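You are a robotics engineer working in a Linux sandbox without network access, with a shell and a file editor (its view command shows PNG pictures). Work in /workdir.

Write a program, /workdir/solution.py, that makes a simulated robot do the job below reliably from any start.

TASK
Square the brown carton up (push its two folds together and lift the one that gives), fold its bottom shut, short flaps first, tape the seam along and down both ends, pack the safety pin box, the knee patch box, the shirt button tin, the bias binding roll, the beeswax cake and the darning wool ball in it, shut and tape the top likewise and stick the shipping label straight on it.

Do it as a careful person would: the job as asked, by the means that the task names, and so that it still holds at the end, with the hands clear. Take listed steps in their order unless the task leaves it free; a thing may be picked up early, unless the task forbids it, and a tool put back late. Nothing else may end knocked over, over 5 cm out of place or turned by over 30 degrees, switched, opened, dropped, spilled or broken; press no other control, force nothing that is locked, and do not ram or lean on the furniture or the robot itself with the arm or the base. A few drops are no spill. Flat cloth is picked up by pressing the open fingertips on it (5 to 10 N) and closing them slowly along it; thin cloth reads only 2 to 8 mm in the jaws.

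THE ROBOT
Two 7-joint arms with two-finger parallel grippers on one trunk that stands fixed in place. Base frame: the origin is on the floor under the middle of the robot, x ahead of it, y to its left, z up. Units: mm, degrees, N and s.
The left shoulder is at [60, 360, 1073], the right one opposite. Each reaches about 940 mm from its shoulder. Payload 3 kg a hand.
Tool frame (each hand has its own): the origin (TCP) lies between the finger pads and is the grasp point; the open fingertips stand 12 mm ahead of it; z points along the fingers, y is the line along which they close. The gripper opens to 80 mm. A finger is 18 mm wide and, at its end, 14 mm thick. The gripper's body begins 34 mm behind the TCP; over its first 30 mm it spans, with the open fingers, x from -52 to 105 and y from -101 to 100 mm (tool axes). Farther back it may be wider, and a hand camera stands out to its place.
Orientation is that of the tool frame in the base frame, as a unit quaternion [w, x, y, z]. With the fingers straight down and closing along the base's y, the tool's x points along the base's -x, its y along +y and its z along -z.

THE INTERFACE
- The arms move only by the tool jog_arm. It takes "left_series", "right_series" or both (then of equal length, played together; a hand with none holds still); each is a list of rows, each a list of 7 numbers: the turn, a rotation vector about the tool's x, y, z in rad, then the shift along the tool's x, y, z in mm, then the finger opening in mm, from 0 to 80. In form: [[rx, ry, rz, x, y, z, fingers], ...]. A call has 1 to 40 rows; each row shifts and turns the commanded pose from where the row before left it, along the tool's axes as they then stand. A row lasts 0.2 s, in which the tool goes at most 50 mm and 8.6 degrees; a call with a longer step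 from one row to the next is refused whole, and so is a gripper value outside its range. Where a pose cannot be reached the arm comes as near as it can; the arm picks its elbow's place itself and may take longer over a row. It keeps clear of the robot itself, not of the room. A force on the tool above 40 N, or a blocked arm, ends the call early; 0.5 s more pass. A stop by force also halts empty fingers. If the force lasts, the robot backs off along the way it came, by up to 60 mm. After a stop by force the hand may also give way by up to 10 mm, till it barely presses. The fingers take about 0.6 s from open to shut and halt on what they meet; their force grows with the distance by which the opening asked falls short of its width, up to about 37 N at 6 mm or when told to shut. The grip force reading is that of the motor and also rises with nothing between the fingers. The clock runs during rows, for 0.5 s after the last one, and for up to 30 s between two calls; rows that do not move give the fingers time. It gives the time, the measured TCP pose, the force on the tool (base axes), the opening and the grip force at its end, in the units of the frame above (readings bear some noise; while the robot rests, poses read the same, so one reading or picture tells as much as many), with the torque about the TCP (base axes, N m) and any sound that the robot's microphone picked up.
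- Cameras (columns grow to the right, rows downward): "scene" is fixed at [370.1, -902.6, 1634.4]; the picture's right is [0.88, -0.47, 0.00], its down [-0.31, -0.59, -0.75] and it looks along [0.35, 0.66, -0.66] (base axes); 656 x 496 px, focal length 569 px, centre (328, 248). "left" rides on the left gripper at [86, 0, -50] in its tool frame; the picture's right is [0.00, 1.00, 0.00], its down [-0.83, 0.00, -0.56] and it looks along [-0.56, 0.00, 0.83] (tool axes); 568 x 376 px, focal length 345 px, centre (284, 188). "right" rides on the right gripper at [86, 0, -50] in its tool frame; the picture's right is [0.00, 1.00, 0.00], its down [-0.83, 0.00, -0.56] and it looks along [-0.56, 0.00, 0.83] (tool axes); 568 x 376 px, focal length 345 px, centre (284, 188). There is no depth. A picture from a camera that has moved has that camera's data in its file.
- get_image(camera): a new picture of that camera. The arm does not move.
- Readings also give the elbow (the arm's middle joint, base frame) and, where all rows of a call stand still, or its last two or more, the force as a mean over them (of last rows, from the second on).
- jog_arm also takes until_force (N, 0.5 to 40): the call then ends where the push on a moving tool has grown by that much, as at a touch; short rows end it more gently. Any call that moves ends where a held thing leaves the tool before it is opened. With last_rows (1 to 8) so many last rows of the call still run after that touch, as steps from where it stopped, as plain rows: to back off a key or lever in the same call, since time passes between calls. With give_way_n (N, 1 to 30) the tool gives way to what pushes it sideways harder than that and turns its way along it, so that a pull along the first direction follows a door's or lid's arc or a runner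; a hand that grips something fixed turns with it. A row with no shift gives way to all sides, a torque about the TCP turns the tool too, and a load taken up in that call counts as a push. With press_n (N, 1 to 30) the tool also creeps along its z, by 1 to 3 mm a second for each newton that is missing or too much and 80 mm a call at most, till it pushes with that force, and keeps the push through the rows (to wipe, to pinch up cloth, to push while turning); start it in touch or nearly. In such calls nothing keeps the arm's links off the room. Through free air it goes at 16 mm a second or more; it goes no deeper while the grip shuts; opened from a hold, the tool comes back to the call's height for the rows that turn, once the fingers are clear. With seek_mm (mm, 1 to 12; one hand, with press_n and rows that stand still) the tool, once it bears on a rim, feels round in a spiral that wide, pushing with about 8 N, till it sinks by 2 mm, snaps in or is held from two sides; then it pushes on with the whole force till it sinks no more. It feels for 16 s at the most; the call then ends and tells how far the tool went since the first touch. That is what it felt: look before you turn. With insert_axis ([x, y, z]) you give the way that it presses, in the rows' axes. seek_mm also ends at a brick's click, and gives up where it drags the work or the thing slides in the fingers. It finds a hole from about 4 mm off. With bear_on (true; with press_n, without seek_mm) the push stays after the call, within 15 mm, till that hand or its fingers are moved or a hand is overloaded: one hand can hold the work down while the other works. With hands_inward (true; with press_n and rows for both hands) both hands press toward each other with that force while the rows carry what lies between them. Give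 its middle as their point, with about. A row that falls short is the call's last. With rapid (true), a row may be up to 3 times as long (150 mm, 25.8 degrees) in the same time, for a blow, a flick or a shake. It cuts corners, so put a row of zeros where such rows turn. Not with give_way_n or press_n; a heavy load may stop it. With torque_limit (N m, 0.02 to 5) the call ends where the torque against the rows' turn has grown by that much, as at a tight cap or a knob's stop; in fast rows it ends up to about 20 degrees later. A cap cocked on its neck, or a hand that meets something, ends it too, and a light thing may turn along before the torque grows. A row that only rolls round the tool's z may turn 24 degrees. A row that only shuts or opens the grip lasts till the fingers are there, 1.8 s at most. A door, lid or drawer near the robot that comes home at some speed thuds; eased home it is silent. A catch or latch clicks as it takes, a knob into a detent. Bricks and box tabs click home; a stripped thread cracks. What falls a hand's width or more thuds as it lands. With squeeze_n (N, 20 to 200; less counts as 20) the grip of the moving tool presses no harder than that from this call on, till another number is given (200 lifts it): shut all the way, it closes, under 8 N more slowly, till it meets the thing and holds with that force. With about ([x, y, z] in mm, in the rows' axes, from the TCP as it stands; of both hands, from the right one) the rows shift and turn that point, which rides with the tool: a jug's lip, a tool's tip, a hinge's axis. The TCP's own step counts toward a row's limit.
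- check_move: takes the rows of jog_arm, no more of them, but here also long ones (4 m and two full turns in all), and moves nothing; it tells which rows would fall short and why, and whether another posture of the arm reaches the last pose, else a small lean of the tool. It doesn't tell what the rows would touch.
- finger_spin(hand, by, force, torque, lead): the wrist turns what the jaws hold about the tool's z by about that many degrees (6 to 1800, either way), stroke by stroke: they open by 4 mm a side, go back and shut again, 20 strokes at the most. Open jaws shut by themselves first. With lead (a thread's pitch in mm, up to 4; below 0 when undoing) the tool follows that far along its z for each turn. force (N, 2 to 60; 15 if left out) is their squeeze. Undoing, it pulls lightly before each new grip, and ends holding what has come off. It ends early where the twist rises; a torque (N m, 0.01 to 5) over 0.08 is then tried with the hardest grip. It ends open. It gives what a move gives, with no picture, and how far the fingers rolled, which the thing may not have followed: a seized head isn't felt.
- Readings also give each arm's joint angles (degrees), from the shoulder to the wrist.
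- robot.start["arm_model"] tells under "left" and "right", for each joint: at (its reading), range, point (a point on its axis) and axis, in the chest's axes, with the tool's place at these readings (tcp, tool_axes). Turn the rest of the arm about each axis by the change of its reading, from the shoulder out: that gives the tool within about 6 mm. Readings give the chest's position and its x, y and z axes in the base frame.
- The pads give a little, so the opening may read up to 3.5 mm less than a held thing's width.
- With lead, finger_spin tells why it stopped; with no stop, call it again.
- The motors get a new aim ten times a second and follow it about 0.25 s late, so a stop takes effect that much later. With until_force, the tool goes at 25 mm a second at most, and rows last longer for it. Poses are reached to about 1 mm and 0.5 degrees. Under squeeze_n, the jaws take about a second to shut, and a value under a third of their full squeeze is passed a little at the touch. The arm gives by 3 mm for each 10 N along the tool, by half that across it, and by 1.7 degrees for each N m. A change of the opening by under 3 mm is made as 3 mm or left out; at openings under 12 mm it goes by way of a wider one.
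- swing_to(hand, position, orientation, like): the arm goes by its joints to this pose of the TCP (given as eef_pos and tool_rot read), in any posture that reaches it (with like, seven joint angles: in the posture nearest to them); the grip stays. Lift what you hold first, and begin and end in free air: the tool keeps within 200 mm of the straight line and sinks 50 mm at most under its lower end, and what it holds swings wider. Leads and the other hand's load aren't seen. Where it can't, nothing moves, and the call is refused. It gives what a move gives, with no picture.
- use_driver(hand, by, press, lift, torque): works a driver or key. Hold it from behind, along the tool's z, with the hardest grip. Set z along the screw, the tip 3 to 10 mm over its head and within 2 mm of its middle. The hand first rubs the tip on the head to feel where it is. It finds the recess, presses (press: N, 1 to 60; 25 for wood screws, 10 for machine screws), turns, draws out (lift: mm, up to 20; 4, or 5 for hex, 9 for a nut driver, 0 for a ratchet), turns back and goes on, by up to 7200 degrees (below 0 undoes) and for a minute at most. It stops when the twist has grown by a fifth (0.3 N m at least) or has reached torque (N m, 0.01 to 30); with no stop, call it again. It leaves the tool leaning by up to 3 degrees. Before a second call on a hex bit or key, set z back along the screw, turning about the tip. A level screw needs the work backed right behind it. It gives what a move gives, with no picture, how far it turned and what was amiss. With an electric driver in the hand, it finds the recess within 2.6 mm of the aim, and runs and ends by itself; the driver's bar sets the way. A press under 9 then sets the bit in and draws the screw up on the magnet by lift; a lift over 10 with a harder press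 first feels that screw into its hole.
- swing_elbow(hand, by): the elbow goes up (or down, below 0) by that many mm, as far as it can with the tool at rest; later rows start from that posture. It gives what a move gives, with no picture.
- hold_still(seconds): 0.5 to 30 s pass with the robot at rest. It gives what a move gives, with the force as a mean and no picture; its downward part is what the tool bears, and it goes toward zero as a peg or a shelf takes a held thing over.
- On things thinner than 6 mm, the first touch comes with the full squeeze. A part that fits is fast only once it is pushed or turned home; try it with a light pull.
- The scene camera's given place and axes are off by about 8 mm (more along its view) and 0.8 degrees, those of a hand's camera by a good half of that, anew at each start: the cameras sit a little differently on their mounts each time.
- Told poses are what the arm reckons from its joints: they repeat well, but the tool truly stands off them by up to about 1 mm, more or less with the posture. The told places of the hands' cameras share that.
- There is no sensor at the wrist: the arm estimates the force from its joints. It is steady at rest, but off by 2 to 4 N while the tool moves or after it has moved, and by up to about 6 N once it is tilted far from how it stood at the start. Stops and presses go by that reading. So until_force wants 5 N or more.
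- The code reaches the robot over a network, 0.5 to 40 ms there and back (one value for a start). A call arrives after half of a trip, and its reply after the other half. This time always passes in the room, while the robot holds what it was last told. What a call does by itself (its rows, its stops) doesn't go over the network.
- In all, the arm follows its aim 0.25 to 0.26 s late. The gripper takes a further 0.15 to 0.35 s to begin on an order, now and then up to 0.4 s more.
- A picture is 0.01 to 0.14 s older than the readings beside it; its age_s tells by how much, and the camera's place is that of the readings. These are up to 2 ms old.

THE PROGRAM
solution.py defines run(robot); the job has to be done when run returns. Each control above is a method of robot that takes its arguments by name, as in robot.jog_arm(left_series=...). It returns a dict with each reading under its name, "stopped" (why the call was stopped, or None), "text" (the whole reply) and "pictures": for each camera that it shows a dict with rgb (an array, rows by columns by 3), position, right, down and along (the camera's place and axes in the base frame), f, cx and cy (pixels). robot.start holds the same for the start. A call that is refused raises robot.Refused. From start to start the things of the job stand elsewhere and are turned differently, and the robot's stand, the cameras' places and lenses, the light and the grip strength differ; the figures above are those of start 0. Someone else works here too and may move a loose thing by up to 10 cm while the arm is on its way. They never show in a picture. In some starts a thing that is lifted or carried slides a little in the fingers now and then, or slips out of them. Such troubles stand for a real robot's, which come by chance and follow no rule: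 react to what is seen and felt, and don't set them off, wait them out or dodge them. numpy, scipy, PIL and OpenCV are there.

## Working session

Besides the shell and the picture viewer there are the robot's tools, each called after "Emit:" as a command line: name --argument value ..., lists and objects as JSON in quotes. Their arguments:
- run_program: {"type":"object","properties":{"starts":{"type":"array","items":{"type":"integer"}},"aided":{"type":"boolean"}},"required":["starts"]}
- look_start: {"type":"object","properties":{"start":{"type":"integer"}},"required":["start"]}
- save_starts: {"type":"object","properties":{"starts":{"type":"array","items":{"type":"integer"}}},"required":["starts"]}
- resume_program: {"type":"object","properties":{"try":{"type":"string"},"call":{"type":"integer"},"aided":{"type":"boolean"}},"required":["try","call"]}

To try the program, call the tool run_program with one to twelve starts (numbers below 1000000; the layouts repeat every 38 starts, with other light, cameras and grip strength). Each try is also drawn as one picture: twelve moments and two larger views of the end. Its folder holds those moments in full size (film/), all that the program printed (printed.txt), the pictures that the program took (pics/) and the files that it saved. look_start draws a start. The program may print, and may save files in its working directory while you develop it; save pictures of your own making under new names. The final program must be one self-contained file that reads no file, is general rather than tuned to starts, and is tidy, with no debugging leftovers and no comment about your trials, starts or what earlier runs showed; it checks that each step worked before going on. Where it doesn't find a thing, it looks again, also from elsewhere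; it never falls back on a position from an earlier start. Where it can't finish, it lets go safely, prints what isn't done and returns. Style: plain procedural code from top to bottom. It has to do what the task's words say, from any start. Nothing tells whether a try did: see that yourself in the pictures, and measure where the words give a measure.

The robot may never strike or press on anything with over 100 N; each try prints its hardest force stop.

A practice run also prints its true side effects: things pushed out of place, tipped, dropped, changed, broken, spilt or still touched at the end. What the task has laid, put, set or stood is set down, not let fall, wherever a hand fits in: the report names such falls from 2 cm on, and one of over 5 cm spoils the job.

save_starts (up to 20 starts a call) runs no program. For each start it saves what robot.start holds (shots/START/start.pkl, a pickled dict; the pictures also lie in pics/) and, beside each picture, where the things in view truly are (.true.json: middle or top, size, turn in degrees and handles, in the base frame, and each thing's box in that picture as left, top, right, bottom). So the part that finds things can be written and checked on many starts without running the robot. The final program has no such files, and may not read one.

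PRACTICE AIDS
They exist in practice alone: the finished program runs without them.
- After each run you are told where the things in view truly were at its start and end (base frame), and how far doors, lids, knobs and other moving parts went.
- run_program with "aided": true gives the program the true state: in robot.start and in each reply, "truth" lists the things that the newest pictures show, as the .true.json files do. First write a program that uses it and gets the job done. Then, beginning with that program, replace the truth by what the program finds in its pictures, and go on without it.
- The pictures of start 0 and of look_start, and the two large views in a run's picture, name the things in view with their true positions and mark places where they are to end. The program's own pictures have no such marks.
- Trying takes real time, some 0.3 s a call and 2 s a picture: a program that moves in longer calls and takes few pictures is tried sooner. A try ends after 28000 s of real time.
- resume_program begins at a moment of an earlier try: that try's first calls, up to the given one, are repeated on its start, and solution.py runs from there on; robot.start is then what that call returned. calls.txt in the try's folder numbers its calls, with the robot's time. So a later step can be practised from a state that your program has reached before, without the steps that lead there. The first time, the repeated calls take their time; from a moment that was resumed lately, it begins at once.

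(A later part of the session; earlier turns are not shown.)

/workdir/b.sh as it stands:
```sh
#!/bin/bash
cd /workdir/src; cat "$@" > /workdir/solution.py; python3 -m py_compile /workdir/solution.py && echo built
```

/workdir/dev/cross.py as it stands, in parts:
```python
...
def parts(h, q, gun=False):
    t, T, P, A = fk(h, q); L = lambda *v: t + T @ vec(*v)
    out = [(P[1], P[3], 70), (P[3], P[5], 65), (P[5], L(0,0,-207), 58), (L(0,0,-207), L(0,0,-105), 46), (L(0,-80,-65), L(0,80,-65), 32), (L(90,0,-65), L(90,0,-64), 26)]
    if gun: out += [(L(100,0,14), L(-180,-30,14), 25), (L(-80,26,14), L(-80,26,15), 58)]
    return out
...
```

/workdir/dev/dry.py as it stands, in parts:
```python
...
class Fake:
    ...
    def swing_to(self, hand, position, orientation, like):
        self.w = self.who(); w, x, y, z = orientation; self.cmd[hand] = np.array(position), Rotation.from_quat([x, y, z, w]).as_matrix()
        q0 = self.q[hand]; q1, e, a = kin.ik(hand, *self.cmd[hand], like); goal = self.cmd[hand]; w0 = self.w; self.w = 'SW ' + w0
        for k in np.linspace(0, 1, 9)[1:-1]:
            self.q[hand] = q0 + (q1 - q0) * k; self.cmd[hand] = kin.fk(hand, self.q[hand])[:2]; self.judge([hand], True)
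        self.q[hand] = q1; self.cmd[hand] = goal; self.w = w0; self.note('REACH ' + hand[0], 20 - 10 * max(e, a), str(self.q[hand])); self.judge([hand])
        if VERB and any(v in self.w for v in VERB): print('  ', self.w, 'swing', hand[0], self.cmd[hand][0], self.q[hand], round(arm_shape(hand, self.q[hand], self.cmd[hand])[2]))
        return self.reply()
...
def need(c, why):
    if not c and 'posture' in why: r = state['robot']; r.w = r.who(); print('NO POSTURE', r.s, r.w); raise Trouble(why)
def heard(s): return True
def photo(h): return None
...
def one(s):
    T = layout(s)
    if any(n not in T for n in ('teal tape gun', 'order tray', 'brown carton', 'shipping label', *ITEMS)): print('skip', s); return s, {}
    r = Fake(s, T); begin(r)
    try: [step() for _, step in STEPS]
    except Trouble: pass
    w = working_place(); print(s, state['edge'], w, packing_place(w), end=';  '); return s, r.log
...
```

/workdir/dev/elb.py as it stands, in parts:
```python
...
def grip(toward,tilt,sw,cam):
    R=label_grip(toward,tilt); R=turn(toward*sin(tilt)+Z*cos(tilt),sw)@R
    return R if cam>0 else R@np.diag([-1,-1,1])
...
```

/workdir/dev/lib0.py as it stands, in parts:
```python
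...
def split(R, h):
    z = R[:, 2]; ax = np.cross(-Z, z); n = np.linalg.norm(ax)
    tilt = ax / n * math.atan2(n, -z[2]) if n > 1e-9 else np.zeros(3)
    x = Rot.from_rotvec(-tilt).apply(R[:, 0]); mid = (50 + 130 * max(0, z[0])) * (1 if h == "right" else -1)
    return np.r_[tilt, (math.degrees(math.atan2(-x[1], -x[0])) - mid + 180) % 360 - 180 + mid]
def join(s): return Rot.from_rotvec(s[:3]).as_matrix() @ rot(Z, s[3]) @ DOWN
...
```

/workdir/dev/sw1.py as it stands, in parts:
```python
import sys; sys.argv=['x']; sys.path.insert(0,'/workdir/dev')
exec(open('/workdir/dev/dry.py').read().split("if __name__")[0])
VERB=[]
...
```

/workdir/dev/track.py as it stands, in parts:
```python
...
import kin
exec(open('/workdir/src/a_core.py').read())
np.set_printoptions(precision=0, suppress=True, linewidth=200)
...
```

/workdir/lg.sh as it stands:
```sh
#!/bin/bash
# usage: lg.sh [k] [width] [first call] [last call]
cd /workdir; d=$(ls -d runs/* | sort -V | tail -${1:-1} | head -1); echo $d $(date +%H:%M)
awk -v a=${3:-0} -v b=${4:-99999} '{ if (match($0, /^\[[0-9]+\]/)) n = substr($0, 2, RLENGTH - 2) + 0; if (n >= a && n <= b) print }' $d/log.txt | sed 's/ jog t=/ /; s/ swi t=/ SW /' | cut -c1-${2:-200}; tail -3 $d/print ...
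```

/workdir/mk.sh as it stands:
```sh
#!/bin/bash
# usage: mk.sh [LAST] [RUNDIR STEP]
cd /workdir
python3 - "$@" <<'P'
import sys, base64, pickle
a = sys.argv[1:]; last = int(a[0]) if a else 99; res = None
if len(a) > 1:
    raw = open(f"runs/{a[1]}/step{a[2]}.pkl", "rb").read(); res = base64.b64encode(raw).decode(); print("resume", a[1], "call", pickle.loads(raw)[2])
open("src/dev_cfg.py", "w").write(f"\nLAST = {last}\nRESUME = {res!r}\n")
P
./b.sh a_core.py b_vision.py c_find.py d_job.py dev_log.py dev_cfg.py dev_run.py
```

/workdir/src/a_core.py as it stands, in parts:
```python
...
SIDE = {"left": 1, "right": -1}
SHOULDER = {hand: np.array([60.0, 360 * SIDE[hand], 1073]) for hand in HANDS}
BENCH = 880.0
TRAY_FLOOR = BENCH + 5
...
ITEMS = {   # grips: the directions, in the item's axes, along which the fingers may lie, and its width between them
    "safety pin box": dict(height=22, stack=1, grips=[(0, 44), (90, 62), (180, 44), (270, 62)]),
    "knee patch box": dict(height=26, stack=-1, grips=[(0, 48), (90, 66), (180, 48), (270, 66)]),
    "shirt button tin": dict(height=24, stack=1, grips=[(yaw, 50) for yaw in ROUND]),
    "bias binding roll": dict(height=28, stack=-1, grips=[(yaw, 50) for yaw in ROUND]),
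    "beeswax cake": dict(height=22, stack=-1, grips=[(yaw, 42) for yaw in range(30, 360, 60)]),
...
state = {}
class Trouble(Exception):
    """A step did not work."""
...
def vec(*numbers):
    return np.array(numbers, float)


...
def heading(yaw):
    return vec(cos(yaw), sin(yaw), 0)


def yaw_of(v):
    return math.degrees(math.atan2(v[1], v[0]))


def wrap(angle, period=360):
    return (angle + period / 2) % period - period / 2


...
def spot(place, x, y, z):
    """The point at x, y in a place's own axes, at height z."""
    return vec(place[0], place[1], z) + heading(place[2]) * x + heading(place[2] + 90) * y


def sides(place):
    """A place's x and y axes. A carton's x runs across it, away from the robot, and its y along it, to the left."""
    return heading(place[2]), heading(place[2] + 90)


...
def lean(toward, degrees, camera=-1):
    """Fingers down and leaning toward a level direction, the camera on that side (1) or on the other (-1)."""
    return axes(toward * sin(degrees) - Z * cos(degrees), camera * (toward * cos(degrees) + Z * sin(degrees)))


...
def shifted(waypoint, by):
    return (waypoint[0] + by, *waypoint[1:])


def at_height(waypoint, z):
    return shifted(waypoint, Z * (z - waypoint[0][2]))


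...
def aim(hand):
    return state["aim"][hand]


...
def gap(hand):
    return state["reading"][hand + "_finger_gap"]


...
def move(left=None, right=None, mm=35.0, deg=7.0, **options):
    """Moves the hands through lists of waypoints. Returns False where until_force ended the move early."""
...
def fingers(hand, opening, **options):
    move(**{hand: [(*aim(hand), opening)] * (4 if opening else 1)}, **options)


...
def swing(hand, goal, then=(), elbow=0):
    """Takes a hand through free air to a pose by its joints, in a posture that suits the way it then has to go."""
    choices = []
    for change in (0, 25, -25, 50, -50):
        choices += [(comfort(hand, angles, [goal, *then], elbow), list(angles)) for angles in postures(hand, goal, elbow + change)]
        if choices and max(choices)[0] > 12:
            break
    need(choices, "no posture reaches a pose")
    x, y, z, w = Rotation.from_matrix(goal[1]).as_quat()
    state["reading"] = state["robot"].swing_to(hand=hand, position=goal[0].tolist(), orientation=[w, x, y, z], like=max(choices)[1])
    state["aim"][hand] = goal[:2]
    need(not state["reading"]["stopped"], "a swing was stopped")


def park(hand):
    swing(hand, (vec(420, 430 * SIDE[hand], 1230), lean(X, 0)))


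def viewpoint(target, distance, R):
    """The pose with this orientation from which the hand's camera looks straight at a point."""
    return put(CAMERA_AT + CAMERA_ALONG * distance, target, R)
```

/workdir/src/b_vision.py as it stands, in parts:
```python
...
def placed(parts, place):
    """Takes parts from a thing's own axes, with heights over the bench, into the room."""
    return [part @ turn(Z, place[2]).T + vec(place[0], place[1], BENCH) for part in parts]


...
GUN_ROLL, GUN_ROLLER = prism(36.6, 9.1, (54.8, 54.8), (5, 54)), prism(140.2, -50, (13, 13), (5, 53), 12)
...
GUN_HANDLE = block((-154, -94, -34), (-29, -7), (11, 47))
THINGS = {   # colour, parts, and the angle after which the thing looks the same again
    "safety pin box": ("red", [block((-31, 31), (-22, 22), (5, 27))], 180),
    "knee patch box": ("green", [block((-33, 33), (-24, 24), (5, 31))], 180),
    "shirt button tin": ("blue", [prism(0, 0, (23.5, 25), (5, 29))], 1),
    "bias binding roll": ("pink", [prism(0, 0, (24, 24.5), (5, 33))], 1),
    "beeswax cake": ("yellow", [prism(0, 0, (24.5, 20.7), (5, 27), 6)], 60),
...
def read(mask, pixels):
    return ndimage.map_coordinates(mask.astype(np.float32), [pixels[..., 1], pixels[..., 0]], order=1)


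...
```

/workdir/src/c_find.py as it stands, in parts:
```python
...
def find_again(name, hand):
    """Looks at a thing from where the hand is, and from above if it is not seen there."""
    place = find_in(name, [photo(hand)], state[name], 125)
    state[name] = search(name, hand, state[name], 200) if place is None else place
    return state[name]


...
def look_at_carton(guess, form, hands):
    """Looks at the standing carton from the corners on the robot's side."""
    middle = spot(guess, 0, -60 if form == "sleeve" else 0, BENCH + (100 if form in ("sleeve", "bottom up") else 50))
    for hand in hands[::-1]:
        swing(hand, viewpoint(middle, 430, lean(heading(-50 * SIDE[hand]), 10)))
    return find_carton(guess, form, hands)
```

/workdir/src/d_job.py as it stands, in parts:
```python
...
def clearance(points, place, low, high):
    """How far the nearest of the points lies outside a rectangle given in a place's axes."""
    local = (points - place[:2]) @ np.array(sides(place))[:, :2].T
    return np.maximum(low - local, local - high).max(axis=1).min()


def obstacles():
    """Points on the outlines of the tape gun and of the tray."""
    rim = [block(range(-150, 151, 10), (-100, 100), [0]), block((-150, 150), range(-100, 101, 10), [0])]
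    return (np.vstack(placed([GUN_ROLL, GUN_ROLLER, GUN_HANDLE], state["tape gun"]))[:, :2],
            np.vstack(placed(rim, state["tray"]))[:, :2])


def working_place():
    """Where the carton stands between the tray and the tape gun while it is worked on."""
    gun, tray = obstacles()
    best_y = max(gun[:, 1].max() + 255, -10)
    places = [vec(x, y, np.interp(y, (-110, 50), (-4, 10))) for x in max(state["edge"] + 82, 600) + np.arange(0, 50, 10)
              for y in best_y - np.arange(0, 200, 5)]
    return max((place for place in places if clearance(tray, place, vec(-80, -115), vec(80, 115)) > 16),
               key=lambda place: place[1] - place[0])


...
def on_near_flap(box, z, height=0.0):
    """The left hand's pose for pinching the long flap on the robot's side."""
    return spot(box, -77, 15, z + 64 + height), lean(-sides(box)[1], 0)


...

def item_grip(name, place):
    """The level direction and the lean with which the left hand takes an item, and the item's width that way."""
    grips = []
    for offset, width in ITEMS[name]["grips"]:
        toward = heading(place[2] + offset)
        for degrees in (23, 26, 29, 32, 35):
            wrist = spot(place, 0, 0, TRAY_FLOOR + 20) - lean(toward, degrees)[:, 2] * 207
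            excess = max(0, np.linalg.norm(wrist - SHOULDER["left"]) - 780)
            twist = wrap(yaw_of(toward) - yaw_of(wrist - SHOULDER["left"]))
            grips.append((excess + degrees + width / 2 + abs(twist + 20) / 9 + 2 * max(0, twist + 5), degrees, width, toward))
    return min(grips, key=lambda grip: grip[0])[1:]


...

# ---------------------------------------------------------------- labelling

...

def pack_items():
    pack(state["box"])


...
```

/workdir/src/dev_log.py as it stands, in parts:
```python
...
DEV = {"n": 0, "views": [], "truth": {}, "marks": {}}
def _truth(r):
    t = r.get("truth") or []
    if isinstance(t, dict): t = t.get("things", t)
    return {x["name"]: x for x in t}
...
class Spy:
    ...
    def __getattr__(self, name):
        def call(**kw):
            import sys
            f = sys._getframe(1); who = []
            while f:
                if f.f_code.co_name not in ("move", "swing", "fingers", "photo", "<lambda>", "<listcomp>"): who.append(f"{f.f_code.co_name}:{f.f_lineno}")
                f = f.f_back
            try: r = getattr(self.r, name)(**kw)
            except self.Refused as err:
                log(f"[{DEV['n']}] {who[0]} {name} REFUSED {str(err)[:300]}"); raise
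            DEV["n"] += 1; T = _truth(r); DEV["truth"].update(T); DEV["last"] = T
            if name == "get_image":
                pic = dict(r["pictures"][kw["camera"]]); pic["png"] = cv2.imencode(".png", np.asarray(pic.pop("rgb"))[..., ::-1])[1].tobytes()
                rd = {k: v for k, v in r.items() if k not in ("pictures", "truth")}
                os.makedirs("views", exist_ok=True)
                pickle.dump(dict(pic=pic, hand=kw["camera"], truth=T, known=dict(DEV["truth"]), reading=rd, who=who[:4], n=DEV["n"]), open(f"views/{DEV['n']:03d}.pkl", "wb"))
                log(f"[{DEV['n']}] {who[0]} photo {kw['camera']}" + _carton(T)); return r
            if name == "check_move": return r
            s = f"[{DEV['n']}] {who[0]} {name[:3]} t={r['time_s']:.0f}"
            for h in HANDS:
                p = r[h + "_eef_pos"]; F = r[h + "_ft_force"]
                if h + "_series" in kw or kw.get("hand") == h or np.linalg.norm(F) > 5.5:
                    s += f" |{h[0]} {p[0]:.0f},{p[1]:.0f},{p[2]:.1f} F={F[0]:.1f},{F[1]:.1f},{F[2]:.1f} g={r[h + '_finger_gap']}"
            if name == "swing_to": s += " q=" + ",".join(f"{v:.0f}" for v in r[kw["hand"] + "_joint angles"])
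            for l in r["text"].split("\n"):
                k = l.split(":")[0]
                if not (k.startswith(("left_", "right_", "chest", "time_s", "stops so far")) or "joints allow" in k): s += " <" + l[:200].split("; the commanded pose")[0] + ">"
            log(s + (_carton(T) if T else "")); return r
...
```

```bash
cd /workdir && ./lg.sh 1 200 116
```

```text
runs/074_start8 03:01
[116] tape_seam:970 258 |l 600,4,1060.6 F=-0.9,1.4,13.0 g=19.8 |r 542,291,1081.8 F=-0.5,6.4,-6.0 g=22.0 <heard: rip> C[534, -25, 1001]/-80/90 
[117] tape_seam:971 259 |l 599,3,1060.6 F=-0.5,0.8,12.9 g=19.8 |r 547,269,1089.1 F=1.2,4.0,-6.6 g=22.0 <heard: rip> C[534, -25, 1001]/-80/90 
[118] tape_seam:973 261 |l 599,3,1060.6 F=-0.5,0.6,12.9 g=19.8 |r 546,277,1088.3 F=2.2,1.4,-7.6 g=22.0 C[534, -25, 1001]/-80/90 
[119] tape_seam:974 262 |l 599,4,1079.8 F=-0.8,0.7,-0.8 g=19.8 |r 546,277,1088.2 F=2.2,1.4,-7.7 g=22.0 C[533, -25, 1001]/-80/90 
[120] tape_seam:975 267 |l 560,500,1277.9 F=-0.8,0.5,-1.0 g=19.8 |r 546,277,1088.5 F=0.8,1.5,-7.0 g=22.0 C[533, -25, 1001]/-80/90 
[121] tape_seam:976 270 |r 550,253,1274.1 F=0.8,-0.1,-7.1 g=22.0 <heard: snap> C[533, -25, 1001]/-80/90 
[122] tape_seam:978 274 |r 618,-146,1301.3 F=1.8,1.4,-5.8 g=22.0 C[533, -25, 1001]/-80/90 
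[123] put_gun_back:931 281 |r 687,-359,1142.9 F=0.2,0.7,-4.6 g=22.0 C[533, -25, 1001]/-80/90 
[124] put_gun_back:932 283 |r 687,-358,941.9 F=0.1,-0.4,-5.7 g=22.0 C[533, -25, 1001]/-80/90 
[125] put_gun_back:933 285 |r 687,-358,924.1 F=2.2,1.2,-1.6 g=22.0 C[533, -25, 1001]/-80/90 
[126] put_gun_back:934 287 |r 687,-358,922.5 F=1.9,0.1,-1.9 g=50.0 C[533, -25, 1001]/-80/90 
[127] put_gun_back:936 289 |r 687,-358,1173.0 F=0.8,-0.6,-2.6 g=50.0 C[533, -25, 1001]/-80/90 
==== 4 turning the carton over call 127 cpu 2 [610.1 -10.1   9.6]
[128] look_at_carton:591 SW 291 |r 478,-169,1253.7 F=1.9,-0.3,-0.8 g=50.0 q=22,-23,0,118,5,76,-28 C[533, -25, 1001]/-80/90 
[129] look_at_carton:591 SW 294 |l 477,149,1253.4 F=-0.3,2.4,-0.9 g=19.8 q=24,-22,1,117,4,76,-26 C[533, -25, 1001]/-80/90 
[130] find_carton:578 photo left C[533, -25, 1001]/-80/90 
[131] find_carton:578 photo right C[533, -25, 1001]/-80/90 
   fit bottom up [610.1 -10.1   9.6] -> [609.9 -10.5   9.3] shear 89.8 share 0.99 
[132] tip_over:881 SW 297 |r 590,-182,1150.3 F=3.9,1.0,0.3 g=50.0 q=-39,13,37,116,77,95,-2 C[533, -25, 1001]/-80/90 
[133] tip_over:881 SW 301 |l 536,145,1150.4 F=2.4,3.8,0.4 g=19.8 q=35,-10,-30,140,96,76,-7 C[533, -25, 1001]/-80/90 
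[134] both:878 302 |l 539,125,1016.7 F=2.6,3.6,0.5 g=29.8 |r 586,-162,1016.4 F=2.7,1.1,0.0 g=30.0 C[533, -25, 1001]/-80/90 
[135] both:878 305 |l 544,106,1016.4 F=-2.1,19.1,3.5 g=29.8 |r 585,-143,1015.7 F=4.9,-12.1,2.3 g=30.0 C[535, -23, 1001]/-81/90 
[136] both:878 306 |l 544,105,1065.2 F=0.1,17.4,-1.1 g=29.8 |r 585,-143,1065.1 F=4.9,-12.2,-0.5 g=30.0 C[536, -24, 1050]/-81/90 
[137] both:878 312 |l 678,121,1066.0 F=0.4,16.5,-1.5 g=29.8 |r 699,-130,1065.1 F=2.5,-10.3,0.6 g=30.0 C[674, -6, 1095]/-85/180 
[138] both:878 314 |l 678,121,1006.2 F=0.2,16.5,-0.9 g=29.8 |r 699,-130,1006.9 F=3.6,-12.0,0.9 g=30.0 C[674, -5, 1036]/-85/180 
[139] both:878 316 |l 675,141,1006.9 F=1.4,4.5,-1.0 g=29.8 |r 699,-150,1007.4 F=3.2,1.8,0.9 g=30.0 C[673, -5, 1035]/-85/180 
[140] both:878 318 |l 672,160,1150.2 F=1.3,3.9,-1.2 g=29.8 |r 700,-169,1150.8 F=2.2,1.7,-0.1 g=30.0 C[673, -5, 1035]/-85/180 
[141] look_at_carton:591 SW 321 |r 539,-164,1203.4 F=-0.1,0.8,-2.4 g=30.0 q=17,-14,3,116,6,69,-32 C[673, -5, 1035]/-85/180 
[142] look_at_carton:591 SW 325 |l 539,153,1203.8 F=-0.4,0.7,-0.5 g=29.8 q=24,-13,-2,116,5,68,-30 C[673, -5, 1035]/-85/180 
[143] find_carton:578 photo left C[673, -5, 1035]/-85/180 
[144] find_carton:578 photo right C[673, -5, 1035]/-85/180 
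   fit on its side [671.8  -5.5   4.8] -> [673.7  -4.4   4.4] shear 89.8 share 0.92 
[145] park:273 SW 328 |l 420,430,1229.3 F=0.1,1.4,-0.6 g=29.8 q=-10,-34,-0,128,-0,86,-11 C[673, -5, 1035]/-85/180 
[146] set_upright:900 SW 333 |r 504,-17,1145.4 F=1.0,0.4,-2.7 g=30.0 q=69,-16,-26,135,-80,36,6 C[673, -5, 1035]/-85/180 
[147] set_upright:901 334 |r 514,-17,1035.5 F=1.7,-1.0,-1.8 g=50.0 C[673, -5, 1035]/-85/180 
[148] set_upright:902 336 |r 575,-12,1035.4 F=1.3,1.9,-1.9 g=50.0 C[673, -5, 1035]/-85/180 
[149] pinch:708 337 |r 575,-12,1035.5 F=1.5,1.9,-1.8 g=3.2 C[673, -5, 1035]/-85/180 
[150] set_upright:904 343 |r 678,-4,1060.5 F=-0.8,0.0,-2.1 g=3.2 C[675, -6, 961]/-85/90 
[151] set_upright:905 345 |r 677,-4,1028.3 F=0.6,0.6,-1.5 g=3.2 C[677, -6, 929]/-85/91 
[152] set_upright:906 346 |r 677,-4,1028.3 F=0.3,0.4,-1.0 g=30.2 C[678, -6, 927]/-85/90 
[153] set_upright:907 348 |r 617,-8,1128.1 F=1.1,1.8,-1.9 g=30.2 C[678, -6, 927]/-85/90 
==== 5 opening the top call 153 cpu 6 [600.  -10.    4.8]
[154] look_at_carton:591 SW 350 |r 467,-169,1204.1 F=1.0,0.1,-1.6 g=30.2 q=24,-26,-0,128,4,69,-28 C[678, -6, 927]/-85/90 
[155] look_at_carton:591 SW 352 |l 468,148,1203.3 F=0.8,1.0,0.1 g=29.8 q=25,-24,1,126,5,69,-26 C[678, -6, 927]/-85/90 
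[156] find_carton:578 photo left C[678, -6, 927]/-85/90 
[157] find_carton:578 photo right C[678, -6, 927]/-85/90 
   fit open [600.  -10.    4.8] -> [601.7 -12.    4.5] shear 89.9 share 0.94 [ 3.  1.  2. -1.]
[158] splay_flaps:841 SW 355 |r 610,-108,1130.1 F=0.4,2.3,-1.5 g=30.2 q=-38,9,60,107,12,63,-78 C[678, -6, 927]/-85/90 
[159] splay_flaps:841 SW 360 |l 594,84,1129.4 F=-0.6,1.1,-0.6 g=29.8 q=-51,9,77,111,10,58,-65 C[678, -6, 927]/-85/90 
[160] splay_flaps:842 362 |l 594,84,1038.5 F=0.1,1.9,0.5 g=39.8 |r 610,-108,1038.2 F=0.3,0.0,-1.9 g=40.2 C[678, -6, 927]/-85/90 
[161] splay_flaps:844 369 |l 590,133,1032.8 F=0.4,1.8,-0.8 g=39.8 |r 614,-158,1033.0 F=1.6,0.1,-1.0 g=40.2 C[679, -5, 927]/-85/90 LTF=-47 RTF=-47 
[162] splay_flaps:845 370 |l 591,132,1129.8 F=1.5,2.1,-0.4 g=39.8 |r 613,-158,1130.2 F=0.6,-0.1,-1.1 g=40.2 C[679, -5, 927]/-85/90 LTF=-47 RTF=-47 
[163] look_at_carton:591 SW 373 |r 469,-171,1203.3 F=1.5,1.3,-1.5 g=40.2 q=23,-26,0,128,5,69,-28 C[679, -5, 927]/-85/90 LTF=-47 RTF=-47 
[164] look_at_carton:591 SW 376 |l 469,146,1203.2 F=0.8,1.4,-0.6 g=39.8 q=25,-24,1,126,5,68,-25 C[679, -5, 927]/-85/90 LTF=-47 RTF=-47 
[165] find_carton:578 photo left C[679, -5, 927]/-85/90 LTF=-47 RTF=-47 
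[166] find_carton:578 photo right C[679, -5, 927]/-85/90 LTF=-47 RTF=-47 
   fit open [601.7 -12.    4.5] -> [602.8 -10.2   4.2] shear 89.8 share 0.96 [  1. -49.   1. -49.]
[167] park:273 SW 378 |r 420,-430,1230.7 F=0.7,0.0,-1.7 g=40.2 q=-10,-34,-0,128,-0,86,-11 C[679, -5, 927]/-85/90 LTF=-47 RTF=-47 
[168] take_near_flap:737 SW 381 |l 525,0,1135.3 F=0.0,1.5,-0.7 g=39.8 q=32,5,6,103,-1,72,-48 C[679, -5, 927]/-85/90 LTF=-47 RTF=-47 
[169] take_near_flap:738 383 |l 525,-0,1075.6 F=0.7,1.3,-0.5 g=63.8 C[679, -5, 927]/-85/90 LTF=-47 RTF=-47 
[170] take_near_flap:739 384 |l 525,-1,1035.7 F=-0.5,0.8,0.6 g=63.8 C[679, -5, 927]/-85/90 LTF=-47 RTF=-47 
[171] pinch:708 385 |l 525,-1,1035.8 F=-0.5,1.0,0.4 g=3.5 C[679, -5, 927]/-86/90 LTF=-47 RTF=-47 
[172] drag_round:867 389 |l 544,-64,1036.2 F=0.4,0.8,-0.7 g=3.5 C[646, 52, 928]/-35/90 LTF=-47 RTF=-47 
[173] open_top:1117 391 |l 544,-65,1036.1 F=0.5,0.3,-0.4 g=30.5 C[646, 52, 927]/-35/90 LTF=-47 RTF=-47 
[174] open_top:1118 392 |l 545,-65,1130.1 F=-0.6,0.6,-1.0 g=30.5 C[646, 52, 927]/-35/90 LTF=-47 RTF=-47 
[174] look_at_carton:591 swing_to REFUSED it found no way there; nothing moved
TROUBLE it found no way there; nothing moved ['open_top:1119', 'look_at_carton:591', 'swing:267', 'call:1184', 'call:67']
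[175] run:1224 photo scene C[646, 52, 927]/-35/90 LTF=-47 RTF=-47 
[176] run:1224 photo left C[646, 52, 927]/-35/90 LTF=-47 RTF=-47 
[177] run:1224 photo right C[646, 52, 927]/-35/90 LTF=-47 RTF=-47 
TROUBLE in opening the top it found no way there; nothing moved
```

```bash
cd /workdir && python3 - <<'P'
s = open('src/c_find.py').read()
s = s.replace("    for hand in hands[::-1]:\n        swing(hand, viewpoint(middle", "    for hand in sorted(hands, key=lambda hand: SIDE[hand] * aim(hand)[0][1]):\n        swing(hand, viewpoint(middle")
open('src/c_find.py','w').write(s)
s = open('src/a_core.py').read()
old = s[s.index('    need(choices, "no posture reaches a pose")'):s.index("def park(hand)")]
new = '''    x, y, z, w = Rotation.from_matrix(goal[1]).as_quat()
    for _, angles in sorted(choices, reverse=True):
        try:
            state["reading"] = state["robot"].swing_to(hand=hand, position=goal[0].tolist(), orientation=[w, x, y, z], like=angles)
        except state["robot"].Refused:
            continue
        state["aim"][hand] = goal[:2]
        return need(not state["reading"]["stopped"], "a swing was stopped")
    raise Trouble("no posture reaches a pose")


'''
open('src/a_core.py','w').write(s.replace(old, new))
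s = open('dev/dry.py').read()
s = s.replace("def heard(s)", "def heard(s)").replace("except Trouble: pass", "except Trouble as t: print('TROUBLE', s, t, r.w)")
open('dev/dry.py','w').write(s)
P
./mk.sh 99 074_start8 5
```

```text
resume 074_start8 call 153
built
```

Emit:
resume_program --try "074_start8" --call 153 --aided true

```text
start 8: the program ran to its end; ended at 457 s after 55 calls; force stops 0; side effects: none; picture: runs/075_start8/film.png
truly, at the start (base frame, mm): brown carton middle [655.0, 56.0, 882.0], turned -54.0 degrees; safety pin box middle [681.0, 374.0, 896.0], turned -27.0 degrees; brown carton inside top [623.0, 33.0, 958.0], turned -54.0 degrees; knee patch box middle [760.0, 327.0, 898.0], turned -35.0 degrees; shirt button tin middle [839.0, 280.0, 897.0], turned -27.0 degrees; bias binding roll middle [728.0, 453.0, 899.0], turned -35.0 degrees; beeswax cake middle [807.0, 406.0, 896.0], turned -27.0 degrees; darning wool ball middle [886.0, 359.0, 901.0], turned -35.0 degrees; shipping label middle [669.0, -505.0, 955.0], turned -89.0 degrees; brown carton back bottom flap middle [675.0, -115.0, 891.0], turned to 0.0 degrees (shut 90.0, open 0.0); brown carton front bottom flap middle [587.0, 7.0, 882.0], turned to 0.0 degrees (shut 90.0, open 0.0); brown carton left bottom flap middle [570.0, 37.0, 888.0], turned to 0.0 degrees (shut 90.0, open 0.0); brown carton back wall middle [743.0, -65.0, 891.0], turned to 178.0 degrees (shut 90.0, open 0.0); brown carton left wall middle [635.0, 84.0, 888.0], turned to 2.0 degrees (shut 90.0, open 0.0); teal tape gun middle [729.0, -338.0, 909.0], turned 7.0 degrees; brown carton back top flap middle [811.0, -16.0, 891.0], turned to 0.0 degrees (shut 90.0, open 0.0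)
truly, at the end (base frame, mm): brown carton middle [650.0, 49.0, 927.0], turned -36.0 degrees; safety pin box middle [627.0, 18.0, 895.0], turned 54.0 degrees; brown carton inside top [606.0, -14.0, 888.0], turned -36.0 degrees; knee patch box middle [726.0, 383.0, 898.0], turned -35.0 degrees; shirt button tin middle [839.0, 280.0, 897.0], turned -27.0 degrees; beeswax cake middle [807.0, 406.0, 896.0], turned -27.0 degrees; darning wool ball middle [886.0, 359.0, 901.0], turned -35.0 degrees; shipping label middle [669.0, -505.0, 955.0], turned -89.0 degrees; order tray middle [784.0, 366.0, 887.0], turned -31.0 degrees; brown carton front top flap middle [672.0, 79.0, 983.0], turned to -74.5 degrees (shut 90.0, open 0.0); ink pad middle [900.0, 610.0, 888.0], turned -90.0 degrees; brown carton front bottom flap middle [628.0, 18.0, 882.0], turned to 90.1 degrees (shut 90.0, open 0.0); paste pot middle [1110.0, 300.0, 894.0], turned -90.0 degrees; paste dauber middle [1100.0, 220.0, 909.0], turned 90.0 degrees; brown carton left bottom flap middle [546.0, 29.0, 886.0], turned to 89.8 degrees (shut 90.0, open 0.0); brown carton left wall middle [515.0, 52.0, 927.0], turned to 90.1 degrees (shut 90.0, open 0.0)
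truly, parts that move: brown carton back bottom flap turns from 90 (shut) to 0 (open) degrees: 0 at the start, 0 to 90.3 on the way, 90.1 at the end; brown carton front bottom flap turns from 90 (shut) to 0 (open) degrees: 0 at the start, 0 to 90.3 on the way, 90.1 at the end; brown carton left bottom flap turns from 90 (shut) to 0 (open) degrees: 0 at the start, 0 to 90 on the way, 89.8 at the end; brown carton back wall turns from 90 (shut) to 0 (open) degrees: 178 at the start, 89.7 to 178 on the way, 89.9 at the end; brown carton left wall turns from 90 (shut) to 0 (open) degrees: 2 at the start, 2 to 90.3 on the way, 90.1 at the end; brown carton back top flap turns from 90 (shut) to 0 (open) degrees: 0 at the start, -109.1 to 1.1 on the way, -75.5 at the end; brown carton left top flap turns from 90 (shut) to 0 (open) degrees: -1.3 at the start, -47.5 to -1.3 on the way, -47.3 at the end; brown carton right bottom flap turns from 90 (shut) to 0 (open) degrees: 89.8 at the start, 89.8 to 90 on the way, 89.8 at the end
TROUBLE in packing the fingers did not get the knee patch box
```

```bash
cd /workdir && ./lg.sh 1 180 174
```

```text
runs/075_start8 03:07
[174] open_top:1122 391 |l 544,-64,1130.5 F=-0.6,0.2,-0.6 g=30.5 C[646, 52, 927]/-35/90 LTF=-47 RTF=-47 
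[175] look_at_carton:595 SW 393 |l 468,149,1203.4 F=0.7,0.7,-1.1 g=30.5 q=25,-24,0,126,5,69,-26 C[646, 52, 927]/-35/90 LTF=-47 RTF=-47 
[176] look_at_carton:595 SW 395 |r 468,-168,1203.2 F=0.5,-0.4,-0.8 g=40.2 q=23,-25,0,127,5,69,-28 C[646, 52, 927]/-35/90 LTF=-47 RTF=-47 
[177] find_carton:582 photo left C[646, 52, 927]/-35/90 LTF=-47 RTF=-47 
[178] find_carton:582 photo right C[646, 52, 927]/-35/90 LTF=-47 RTF=-47 
   fit open [601. -10.  55.] -> [601.8 -10.6  54.7] shear 89.8 share 0.98 [  1. -47.  -1. -48.]
[179] splay_flaps:845 SW 397 |r 566,-60,1129.6 F=0.6,-0.3,-1.9 g=40.2 q=48,-4,-19,120,10,46,-32 C[646, 52, 927]/-35/90 LTF=-47 RTF=-47 
[180] splay_flaps:845 SW 400 |l 638,40,1130.2 F=-0.2,2.2,-0.3 g=30.5 q=-3,24,34,82,7,80,-98 C[646, 52, 927]/-35/90 LTF=-47 RTF=-47 
[181] splay_flaps:846 402 |l 638,40,1042.6 F=0.3,1.3,0.0 g=40.5 |r 566,-61,1042.6 F=1.2,-0.7,-1.4 g=40.2 C[646, 52, 927]/-35/90 LTF=-47 RTF=-47 
[182] splay_flaps:848 410 |l 678,97,970.3 F=0.7,1.2,1.0 g=40.2 |r 526,-118,971.0 F=0.6,0.3,0.8 g=40.5 C[646, 52, 927]/-35/90 BTFk=-109 FTF=-109 
[183] splay_flaps:848 413 |l 678,97,1011.7 F=0.3,2.3,0.6 g=40.5 |r 526,-118,1012.2 F=0.9,1.8,-1.7 g=40.2 C[646, 52, 927]/-35/90 BTFk=-76 FTF=-74 LTF=-47 
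[184] splay_flaps:849 414 |l 678,97,1129.4 F=0.3,1.6,-1.7 g=40.5 |r 526,-119,1130.0 F=1.1,0.6,-3.1 g=40.2 C[646, 52, 927]/-35/90 BTFk=-76 FTF=-74 LTF=-47 RTF=-47 
[185] look_at_carton:595 SW 417 |l 468,148,1203.9 F=0.2,1.6,-0.1 g=40.5 q=26,-24,0,126,4,68,-25 C[646, 52, 927]/-35/90 BTFk=-76 FTF=-74 LTF=-47 RTF=-47 
[186] look_at_carton:595 SW 418 |r 469,-170,1203.2 F=0.7,-0.1,-1.3 g=40.2 q=23,-25,0,127,5,69,-28 C[646, 52, 927]/-35/90 BTFk=-76 FTF=-74 LTF=-47 RTF=-47 
[187] find_carton:582 photo left C[646, 52, 927]/-35/90 BTFk=-76 FTF=-74 LTF=-47 RTF=-47 
[188] find_carton:582 photo right C[646, 52, 927]/-35/90 BTFk=-76 FTF=-74 LTF=-47 RTF=-47 
   fit open [601.8 -10.6  54.7] -> [603.6 -10.1  54.5] shear 90.2 share 0.99 [-80. -49. -74. -49.]
==== 6 packing call 188 cpu 5 [603.6 -10.1  54.5]
[189] park:277 SW 420 |r 420,-430,1229.9 F=-0.2,0.9,-1.7 g=40.2 q=-10,-34,-1,128,-0,86,-11 C[646, 52, 927]/-35/90 BTFk=-76 FTF=-74 LTF=-47 
[190] pack:1018 SW 426 |l 597,418,1113.8 F=-0.2,1.0,-0.4 g=40.5 q=72,-46,-71,129,-43,52,-185 C[646, 52, 927]/-35/90 FTF=-74 LTF=-47 
[191] find_again:517 photo left C[646, 52, 927]/-35/90 FTF=-74 LTF=-47 
   find safety pin box [680.9 372.7 -26.7] [1.0, 0.24, 0.23] true ([681.0, 374.0, 896.0], -27.0)
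[192] pack:1021 428 |l 681,373,953.4 F=0.5,1.9,-0.5 g=64.5 C[646, 52, 927]/-35/90 FTF=-74 LTF=-47 
[193] pack:1022 429 |l 681,373,903.6 F=1.0,1.5,0.2 g=64.5 C[646, 52, 927]/-35/90 FTF=-74 
[194] pack:1023 431 |l 681,373,903.5 F=0.9,1.2,0.0 g=43.2 C[646, 52, 927]/-35/90 FTF=-74 
[195] pack:1025 434 |l 590,418,1123.4 F=0.8,1.0,-1.7 g=43.2 C[646, 52, 927]/-35/90 FTF=-74 LTF=-47 
[196] pack:1026 SW 437 |l 567,59,1134.9 F=-0.6,2.0,-1.2 g=43.2 q=34,5,3,104,-24,73,-80 C[646, 52, 927]/-35/90 BTFk=-76 FTF=-74 LTF=-47 RTF=-47 
[197] pack:1027 440 |l 624,19,918.7 F=-0.4,1.6,-1.7 g=43.2 C[646, 52, 927]/-35/90 FTF=-74 
[198] pack:1028 441 |l 624,19,901.9 F=-0.4,1.3,0.3 g=43.2 C[646, 51, 927]/-35/90 FTF=-74 
[199] pack:1029 442 |l 624,19,901.9 F=-0.3,1.2,-0.2 g=54.2 C[650, 49, 927]/-36/90 FTF=-74 
[200] pack:1030 446 |l 567,60,1134.4 F=-0.4,1.2,-0.9 g=54.2 C[650, 49, 927]/-36/90 BTFk=-76 FTF=-74 LTF=-47 RTF=-47 
[201] pack:1018 SW 450 |l 682,381,1117.0 F=-0.2,0.9,0.5 g=54.2 q=96,-46,-85,112,-43,56,-191 C[650, 49, 927]/-36/90 FTF=-74 LTF=-47 
[202] find_again:517 photo left C[650, 49, 927]/-36/90 FTF=-74 LTF=-47 
   find knee patch box [759.8 325.7 -34.8] [1.0, 0.51, 0.28] true ([760.0, 327.0, 898.0], -35.0)
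[203] pack:1021 452 |l 759,326,956.7 F=0.2,2.0,-0.7 g=68.2 C[650, 49, 927]/-36/90 FTF=-74 
[204] pack:1022 454 |l 760,326,906.8 F=0.2,1.5,-0.1 g=68.0 C[650, 49, 927]/-36/90 FTF=-74 
[205] pack:1023 457 |l 760,326,906.7 F=0.4,0.9,-0.3 g=0.5 C[650, 49, 927]/-36/90 FTF=-74 
TROUBLE the fingers did not get the knee patch box ['pack_items:1130', 'pack:1024']
[206] run:1228 photo scene C[650, 49, 927]/-36/90 FTF=-74 
[207] run:1228 photo left C[650, 49, 927]/-36/90 FTF=-74 
[208] run:1228 photo right C[650, 49, 927]/-36/90 FTF=-74 
TROUBLE in packing the fingers did not get the knee patch box
```

```bash
cd /workdir && python3 - <<'P'
s = open('src/d_job.py').read()
old = s[s.index("def obstacles():"):s.index("def working_place():")]
new = '''def outline(parts, place):
    """Points all round the footprints of a thing's parts."""
    hulls = [cv2.convexHull(part[:, :2].astype(np.float32))[:, 0] for part in placed(parts, place)]
    return np.vstack([np.linspace(hull, np.roll(hull, 1, axis=0), 120 // len(hull)).reshape(-1, 2) for hull in hulls])


def obstacles():
    """The outlines of the tape gun and of the tray."""
    return outline([GUN_ROLL, GUN_ROLLER, GUN_HANDLE], state["tape gun"]), outline(THINGS["tray"][1], state["tray"])


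'''
s = s.replace(old, new)
old = s[s.index("def item_grip(name, place):"):s.index("# ---------------------------------------------------------------- labelling")]
new = '''def item_grip(name):
    """The lean and the level direction with which the left hand takes an item, and the item's width that way."""
    place, grips = state[name], []
    others = np.vstack([outline(THINGS[other][1], state[other]) for other in state["unpacked"] if other != name] + [[0, 0]])
    for offset, width in ITEMS[name]["grips"]:
        toward, span = heading(place[2] + offset), vec(14, width / 2 + 26)
        crowding = max(0, 3 - clearance(others, place + (0, 0, offset), -span, span))
        for degrees in (23, 26, 29, 32, 35):
            wrist = spot(place, 0, 0, TRAY_FLOOR + 20) - lean(toward, degrees)[:, 2] * 207
            excess = max(0, np.linalg.norm(wrist - SHOULDER["left"]) - 780)
            twist = wrap(yaw_of(toward) - yaw_of(wrist - SHOULDER["left"]))
            awkward = abs(twist + 20) / 9 + 2 * max(0, twist + 5)
            grips.append((excess + degrees + width / 2 + awkward + 6 * crowding, degrees, width, toward))
    return min(grips, key=lambda grip: grip[0])[1:]


def held_at(name):
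    return min(ITEMS[name]["height"] - 1, 23)


def on_item(name, height):
    degrees, width, toward = item_grip(name)
    point = spot(state[name], 0, 0, TRAY_FLOOR + held_at(name) + height) - toward * max(0, height - 50) * 0.5
    return point, lean(toward, degrees, 1), min(width + 20, 80)


def take_item(name):
    """Looks at an item from afar and from close by, and grips it. Returns whether the fingers hold it."""
    swing("left", on_item(name, 190), [on_item(name, 0)])
    place = find_again(name, "left")
    move(left=[on_item(name, 60)])
    if np.linalg.norm(find_again(name, "left")[:2] - place[:2]) > 15:
        return False
    move(left=[on_item(name, 30)], mm=15)
    move(left=[on_item(name, 0)], mm=5, until_force=8)
    if aim("left")[0][2] > on_item(name, 6)[0][2]:
        return False
    fingers("left", 0, squeeze_n=20)
    return abs(gap("left") - item_grip(name)[1]) < 9


def pack(box):
    """Sets the items down in the carton in two stacks, one on each side of its middle line."""
    across, along = sides(box)
    level = {1: BENCH + 3.5, -1: BENCH + 3.5}
    park("right")
    for name, item in ITEMS.items():
        for attempt in itertools.count():
            need(attempt < 5, f"the fingers did not get the {name}")
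            if take_item(name):
                break
            fingers("left", on_item(name, 0)[2])
            move(left=[shifted(aim("left"), Z * 50), at_height(shifted(aim("left"), -X * 60), 1090)])
        side, (degrees, width, _) = item["stack"], item_grip(name)

        def in_carton(z):
            return spot(box, 35 * side, 0, z) + along * max(0, z - 1065), lean(across * side, degrees, 1)

        move(left=[on_item(name, 50)[:2], on_item(name, 200)[:2]], mm=25)
        swing("left", in_carton(1120), [in_carton(1065), in_carton(900)])
        move(left=[in_carton(1065), in_carton(level[side] + held_at(name) + 16)], mm=25)
        move(left=[in_carton(level[side] + held_at(name) - 1)], mm=5, until_force=6)
        fingers("left", min(width + 10, 80))
        move(left=[in_carton(1065), in_carton(1120)], mm=20)
        level[side] += item["height"]
        state["unpacked"].remove(name)


'''
s = s.replace(old, new)
s = s.replace('def pack_items():\n', 'def pack_items():\n    state["unpacked"] = list(ITEMS)\n')
open('src/d_job.py','w').write(s)
s = open('src/dev_log.py').read()
s = s.replace('''DEV["n"] += 1; T = _truth(r); DEV["truth"].update(T); DEV["last"] = T''', '''DEV["n"] += 1; T = _truth(r)
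            for n_, t_ in T.items():
                o_ = DEV["truth"].get(n_)
                if o_ and "carton" not in n_ and "centre" in t_ and np.linalg.norm(np.subtract(o_["centre"], t_["centre"])) > 2.5 and not (t_["centre"][2] > 975 and o_["centre"][2] > 935):
                    DEV.setdefault("moved", []).append(f" <{n_.split()[-2]} {[round(v) for v in t_['centre']]}/{t_.get('yaw', 0):.0f}/{t_.get('tilt')}>")
            DEV["truth"].update(T); DEV["last"] = T''')
s = s.replace('''    return s
class Spy''', '''    s = "" if s == DEV.get("said") else DEV.update(said=s) or s
    return s + "".join(DEV.pop("moved", []))
class Spy''')
open('src/dev_log.py','w').write(s)
P
./mk.sh 99 075_start8 6
```

```text
resume 075_start8 call 188
built
```

Emit:
resume_program --try "075_start8" --call 188 --aided true

```text
start 8: the program ran to its end; ended at 639 s after 123 calls; force stops 0; side effects: none; picture: runs/076_start8/film.png
truly, at the start (base frame, mm): brown carton middle [655.0, 56.0, 882.0], turned -54.0 degrees; safety pin box middle [681.0, 374.0, 896.0], turned -27.0 degrees; brown carton inside top [623.0, 33.0, 958.0], turned -54.0 degrees; knee patch box middle [760.0, 327.0, 898.0], turned -35.0 degrees; shirt button tin middle [839.0, 280.0, 897.0], turned -27.0 degrees; bias binding roll middle [728.0, 453.0, 899.0], turned -35.0 degrees; beeswax cake middle [807.0, 406.0, 896.0], turned -27.0 degrees; darning wool ball middle [886.0, 359.0, 901.0], turned -35.0 degrees; shipping label middle [669.0, -505.0, 955.0], turned -89.0 degrees; brown carton back bottom flap middle [675.0, -115.0, 891.0], turned to 0.0 degrees (shut 90.0, open 0.0); brown carton front bottom flap middle [587.0, 7.0, 882.0], turned to 0.0 degrees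 (shut 90.0, open 0.0); brown carton left bottom flap middle [570.0, 37.0, 888.0], turned to 0.0 degrees (shut 90.0, open 0.0); brown carton back wall middle [743.0, -65.0, 891.0], turned to 178.0 degrees (shut 90.0, open 0.0); brown carton left wall middle [635.0, 84.0, 888.0], turned to 2.0 degrees (shut 90.0, open 0.0); teal tape gun middle [729.0, -338.0, 909.0], turned 7.0 degrees; brown carton back top flap middle [811.0, -16.0, 891.0], turned to 0.0 degrees (shut 90.0, open 0.0)
truly, at the end (base frame, mm): brown carton middle [646.0, 51.0, 927.0], turned -35.0 degrees; safety pin box middle [624.0, 18.0, 895.0], turned 54.0 degrees; knee patch box middle [584.0, -37.0, 897.0], turned -125.0 degrees; shirt button tin middle [623.0, 18.0, 918.0], turned 47.0 degrees; bias binding roll middle [585.0, -36.0, 924.0], turned -150.0 degrees; beeswax cake middle [584.0, -39.0, 949.0], turned -94.0 degrees; darning wool ball middle [883.0, 353.0, 901.0], turned -35.0 degrees; shipping label middle [669.0, -505.0, 955.0], turned -89.0 degrees; order tray middle [784.0, 367.0, 887.0], turned -30.0 degrees; brown carton front top flap middle [668.0, 82.0, 983.0], turned to -74.5 degrees (shut 90.0, open 0.0); rubber stamp middle [720.0, 610.0, 919.0], turned -90.0 degrees; ink pad middle [900.0, 610.0, 888.0], turned -90.0 degrees; paste pot middle [1110.0, 300.0, 894.0], turned -90.0 degrees; paste dauber middle [1100.0, 220.0, 909.0], turned 90.0 degrees; repair ticket middle [620.0, 610.0, 881.0], turned -90.0 degrees; repair ticket middle [1030.0, 610.0, 881.0], turned -90.0 degrees
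truly, parts that move: brown carton back bottom flap turns from 90 (shut) to 0 (open) degrees: 0 at the start, 0 to 90.2 on the way, 90.1 at the end; brown carton front bottom flap turns from 90 (shut) to 0 (open) degrees: 0 at the start, 0 to 90.2 on the way, 90.1 at the end; brown carton left bottom flap turns from 90 (shut) to 0 (open) degrees: 0 at the start, 0 to 89.9 on the way, 89.8 at the end; brown carton back wall turns from 90 (shut) to 0 (open) degrees: 178 at the start, 89.9 to 178 on the way, 89.9 at the end; brown carton left wall turns from 90 (shut) to 0 (open) degrees: 2 at the start, 2 to 90.1 on the way, 90.1 at the end; brown carton back top flap turns from 90 (shut) to 0 (open) degrees: 0 at the start, -109.1 to 1.1 on the way, -75.5 at the end; brown carton front top flap turns from 90 (shut) to 0 (open) degrees: -0.6 at the start, -109.4 to -0.6 on the way, -74.5 at the end; brown carton left top flap turns from 90 (shut) to 0 (open) degrees: -1.3 at the start, -47.5 to -1.3 on the way, -47.3 at the end
TROUBLE in packing the fingers did not get the darning wool ball
```

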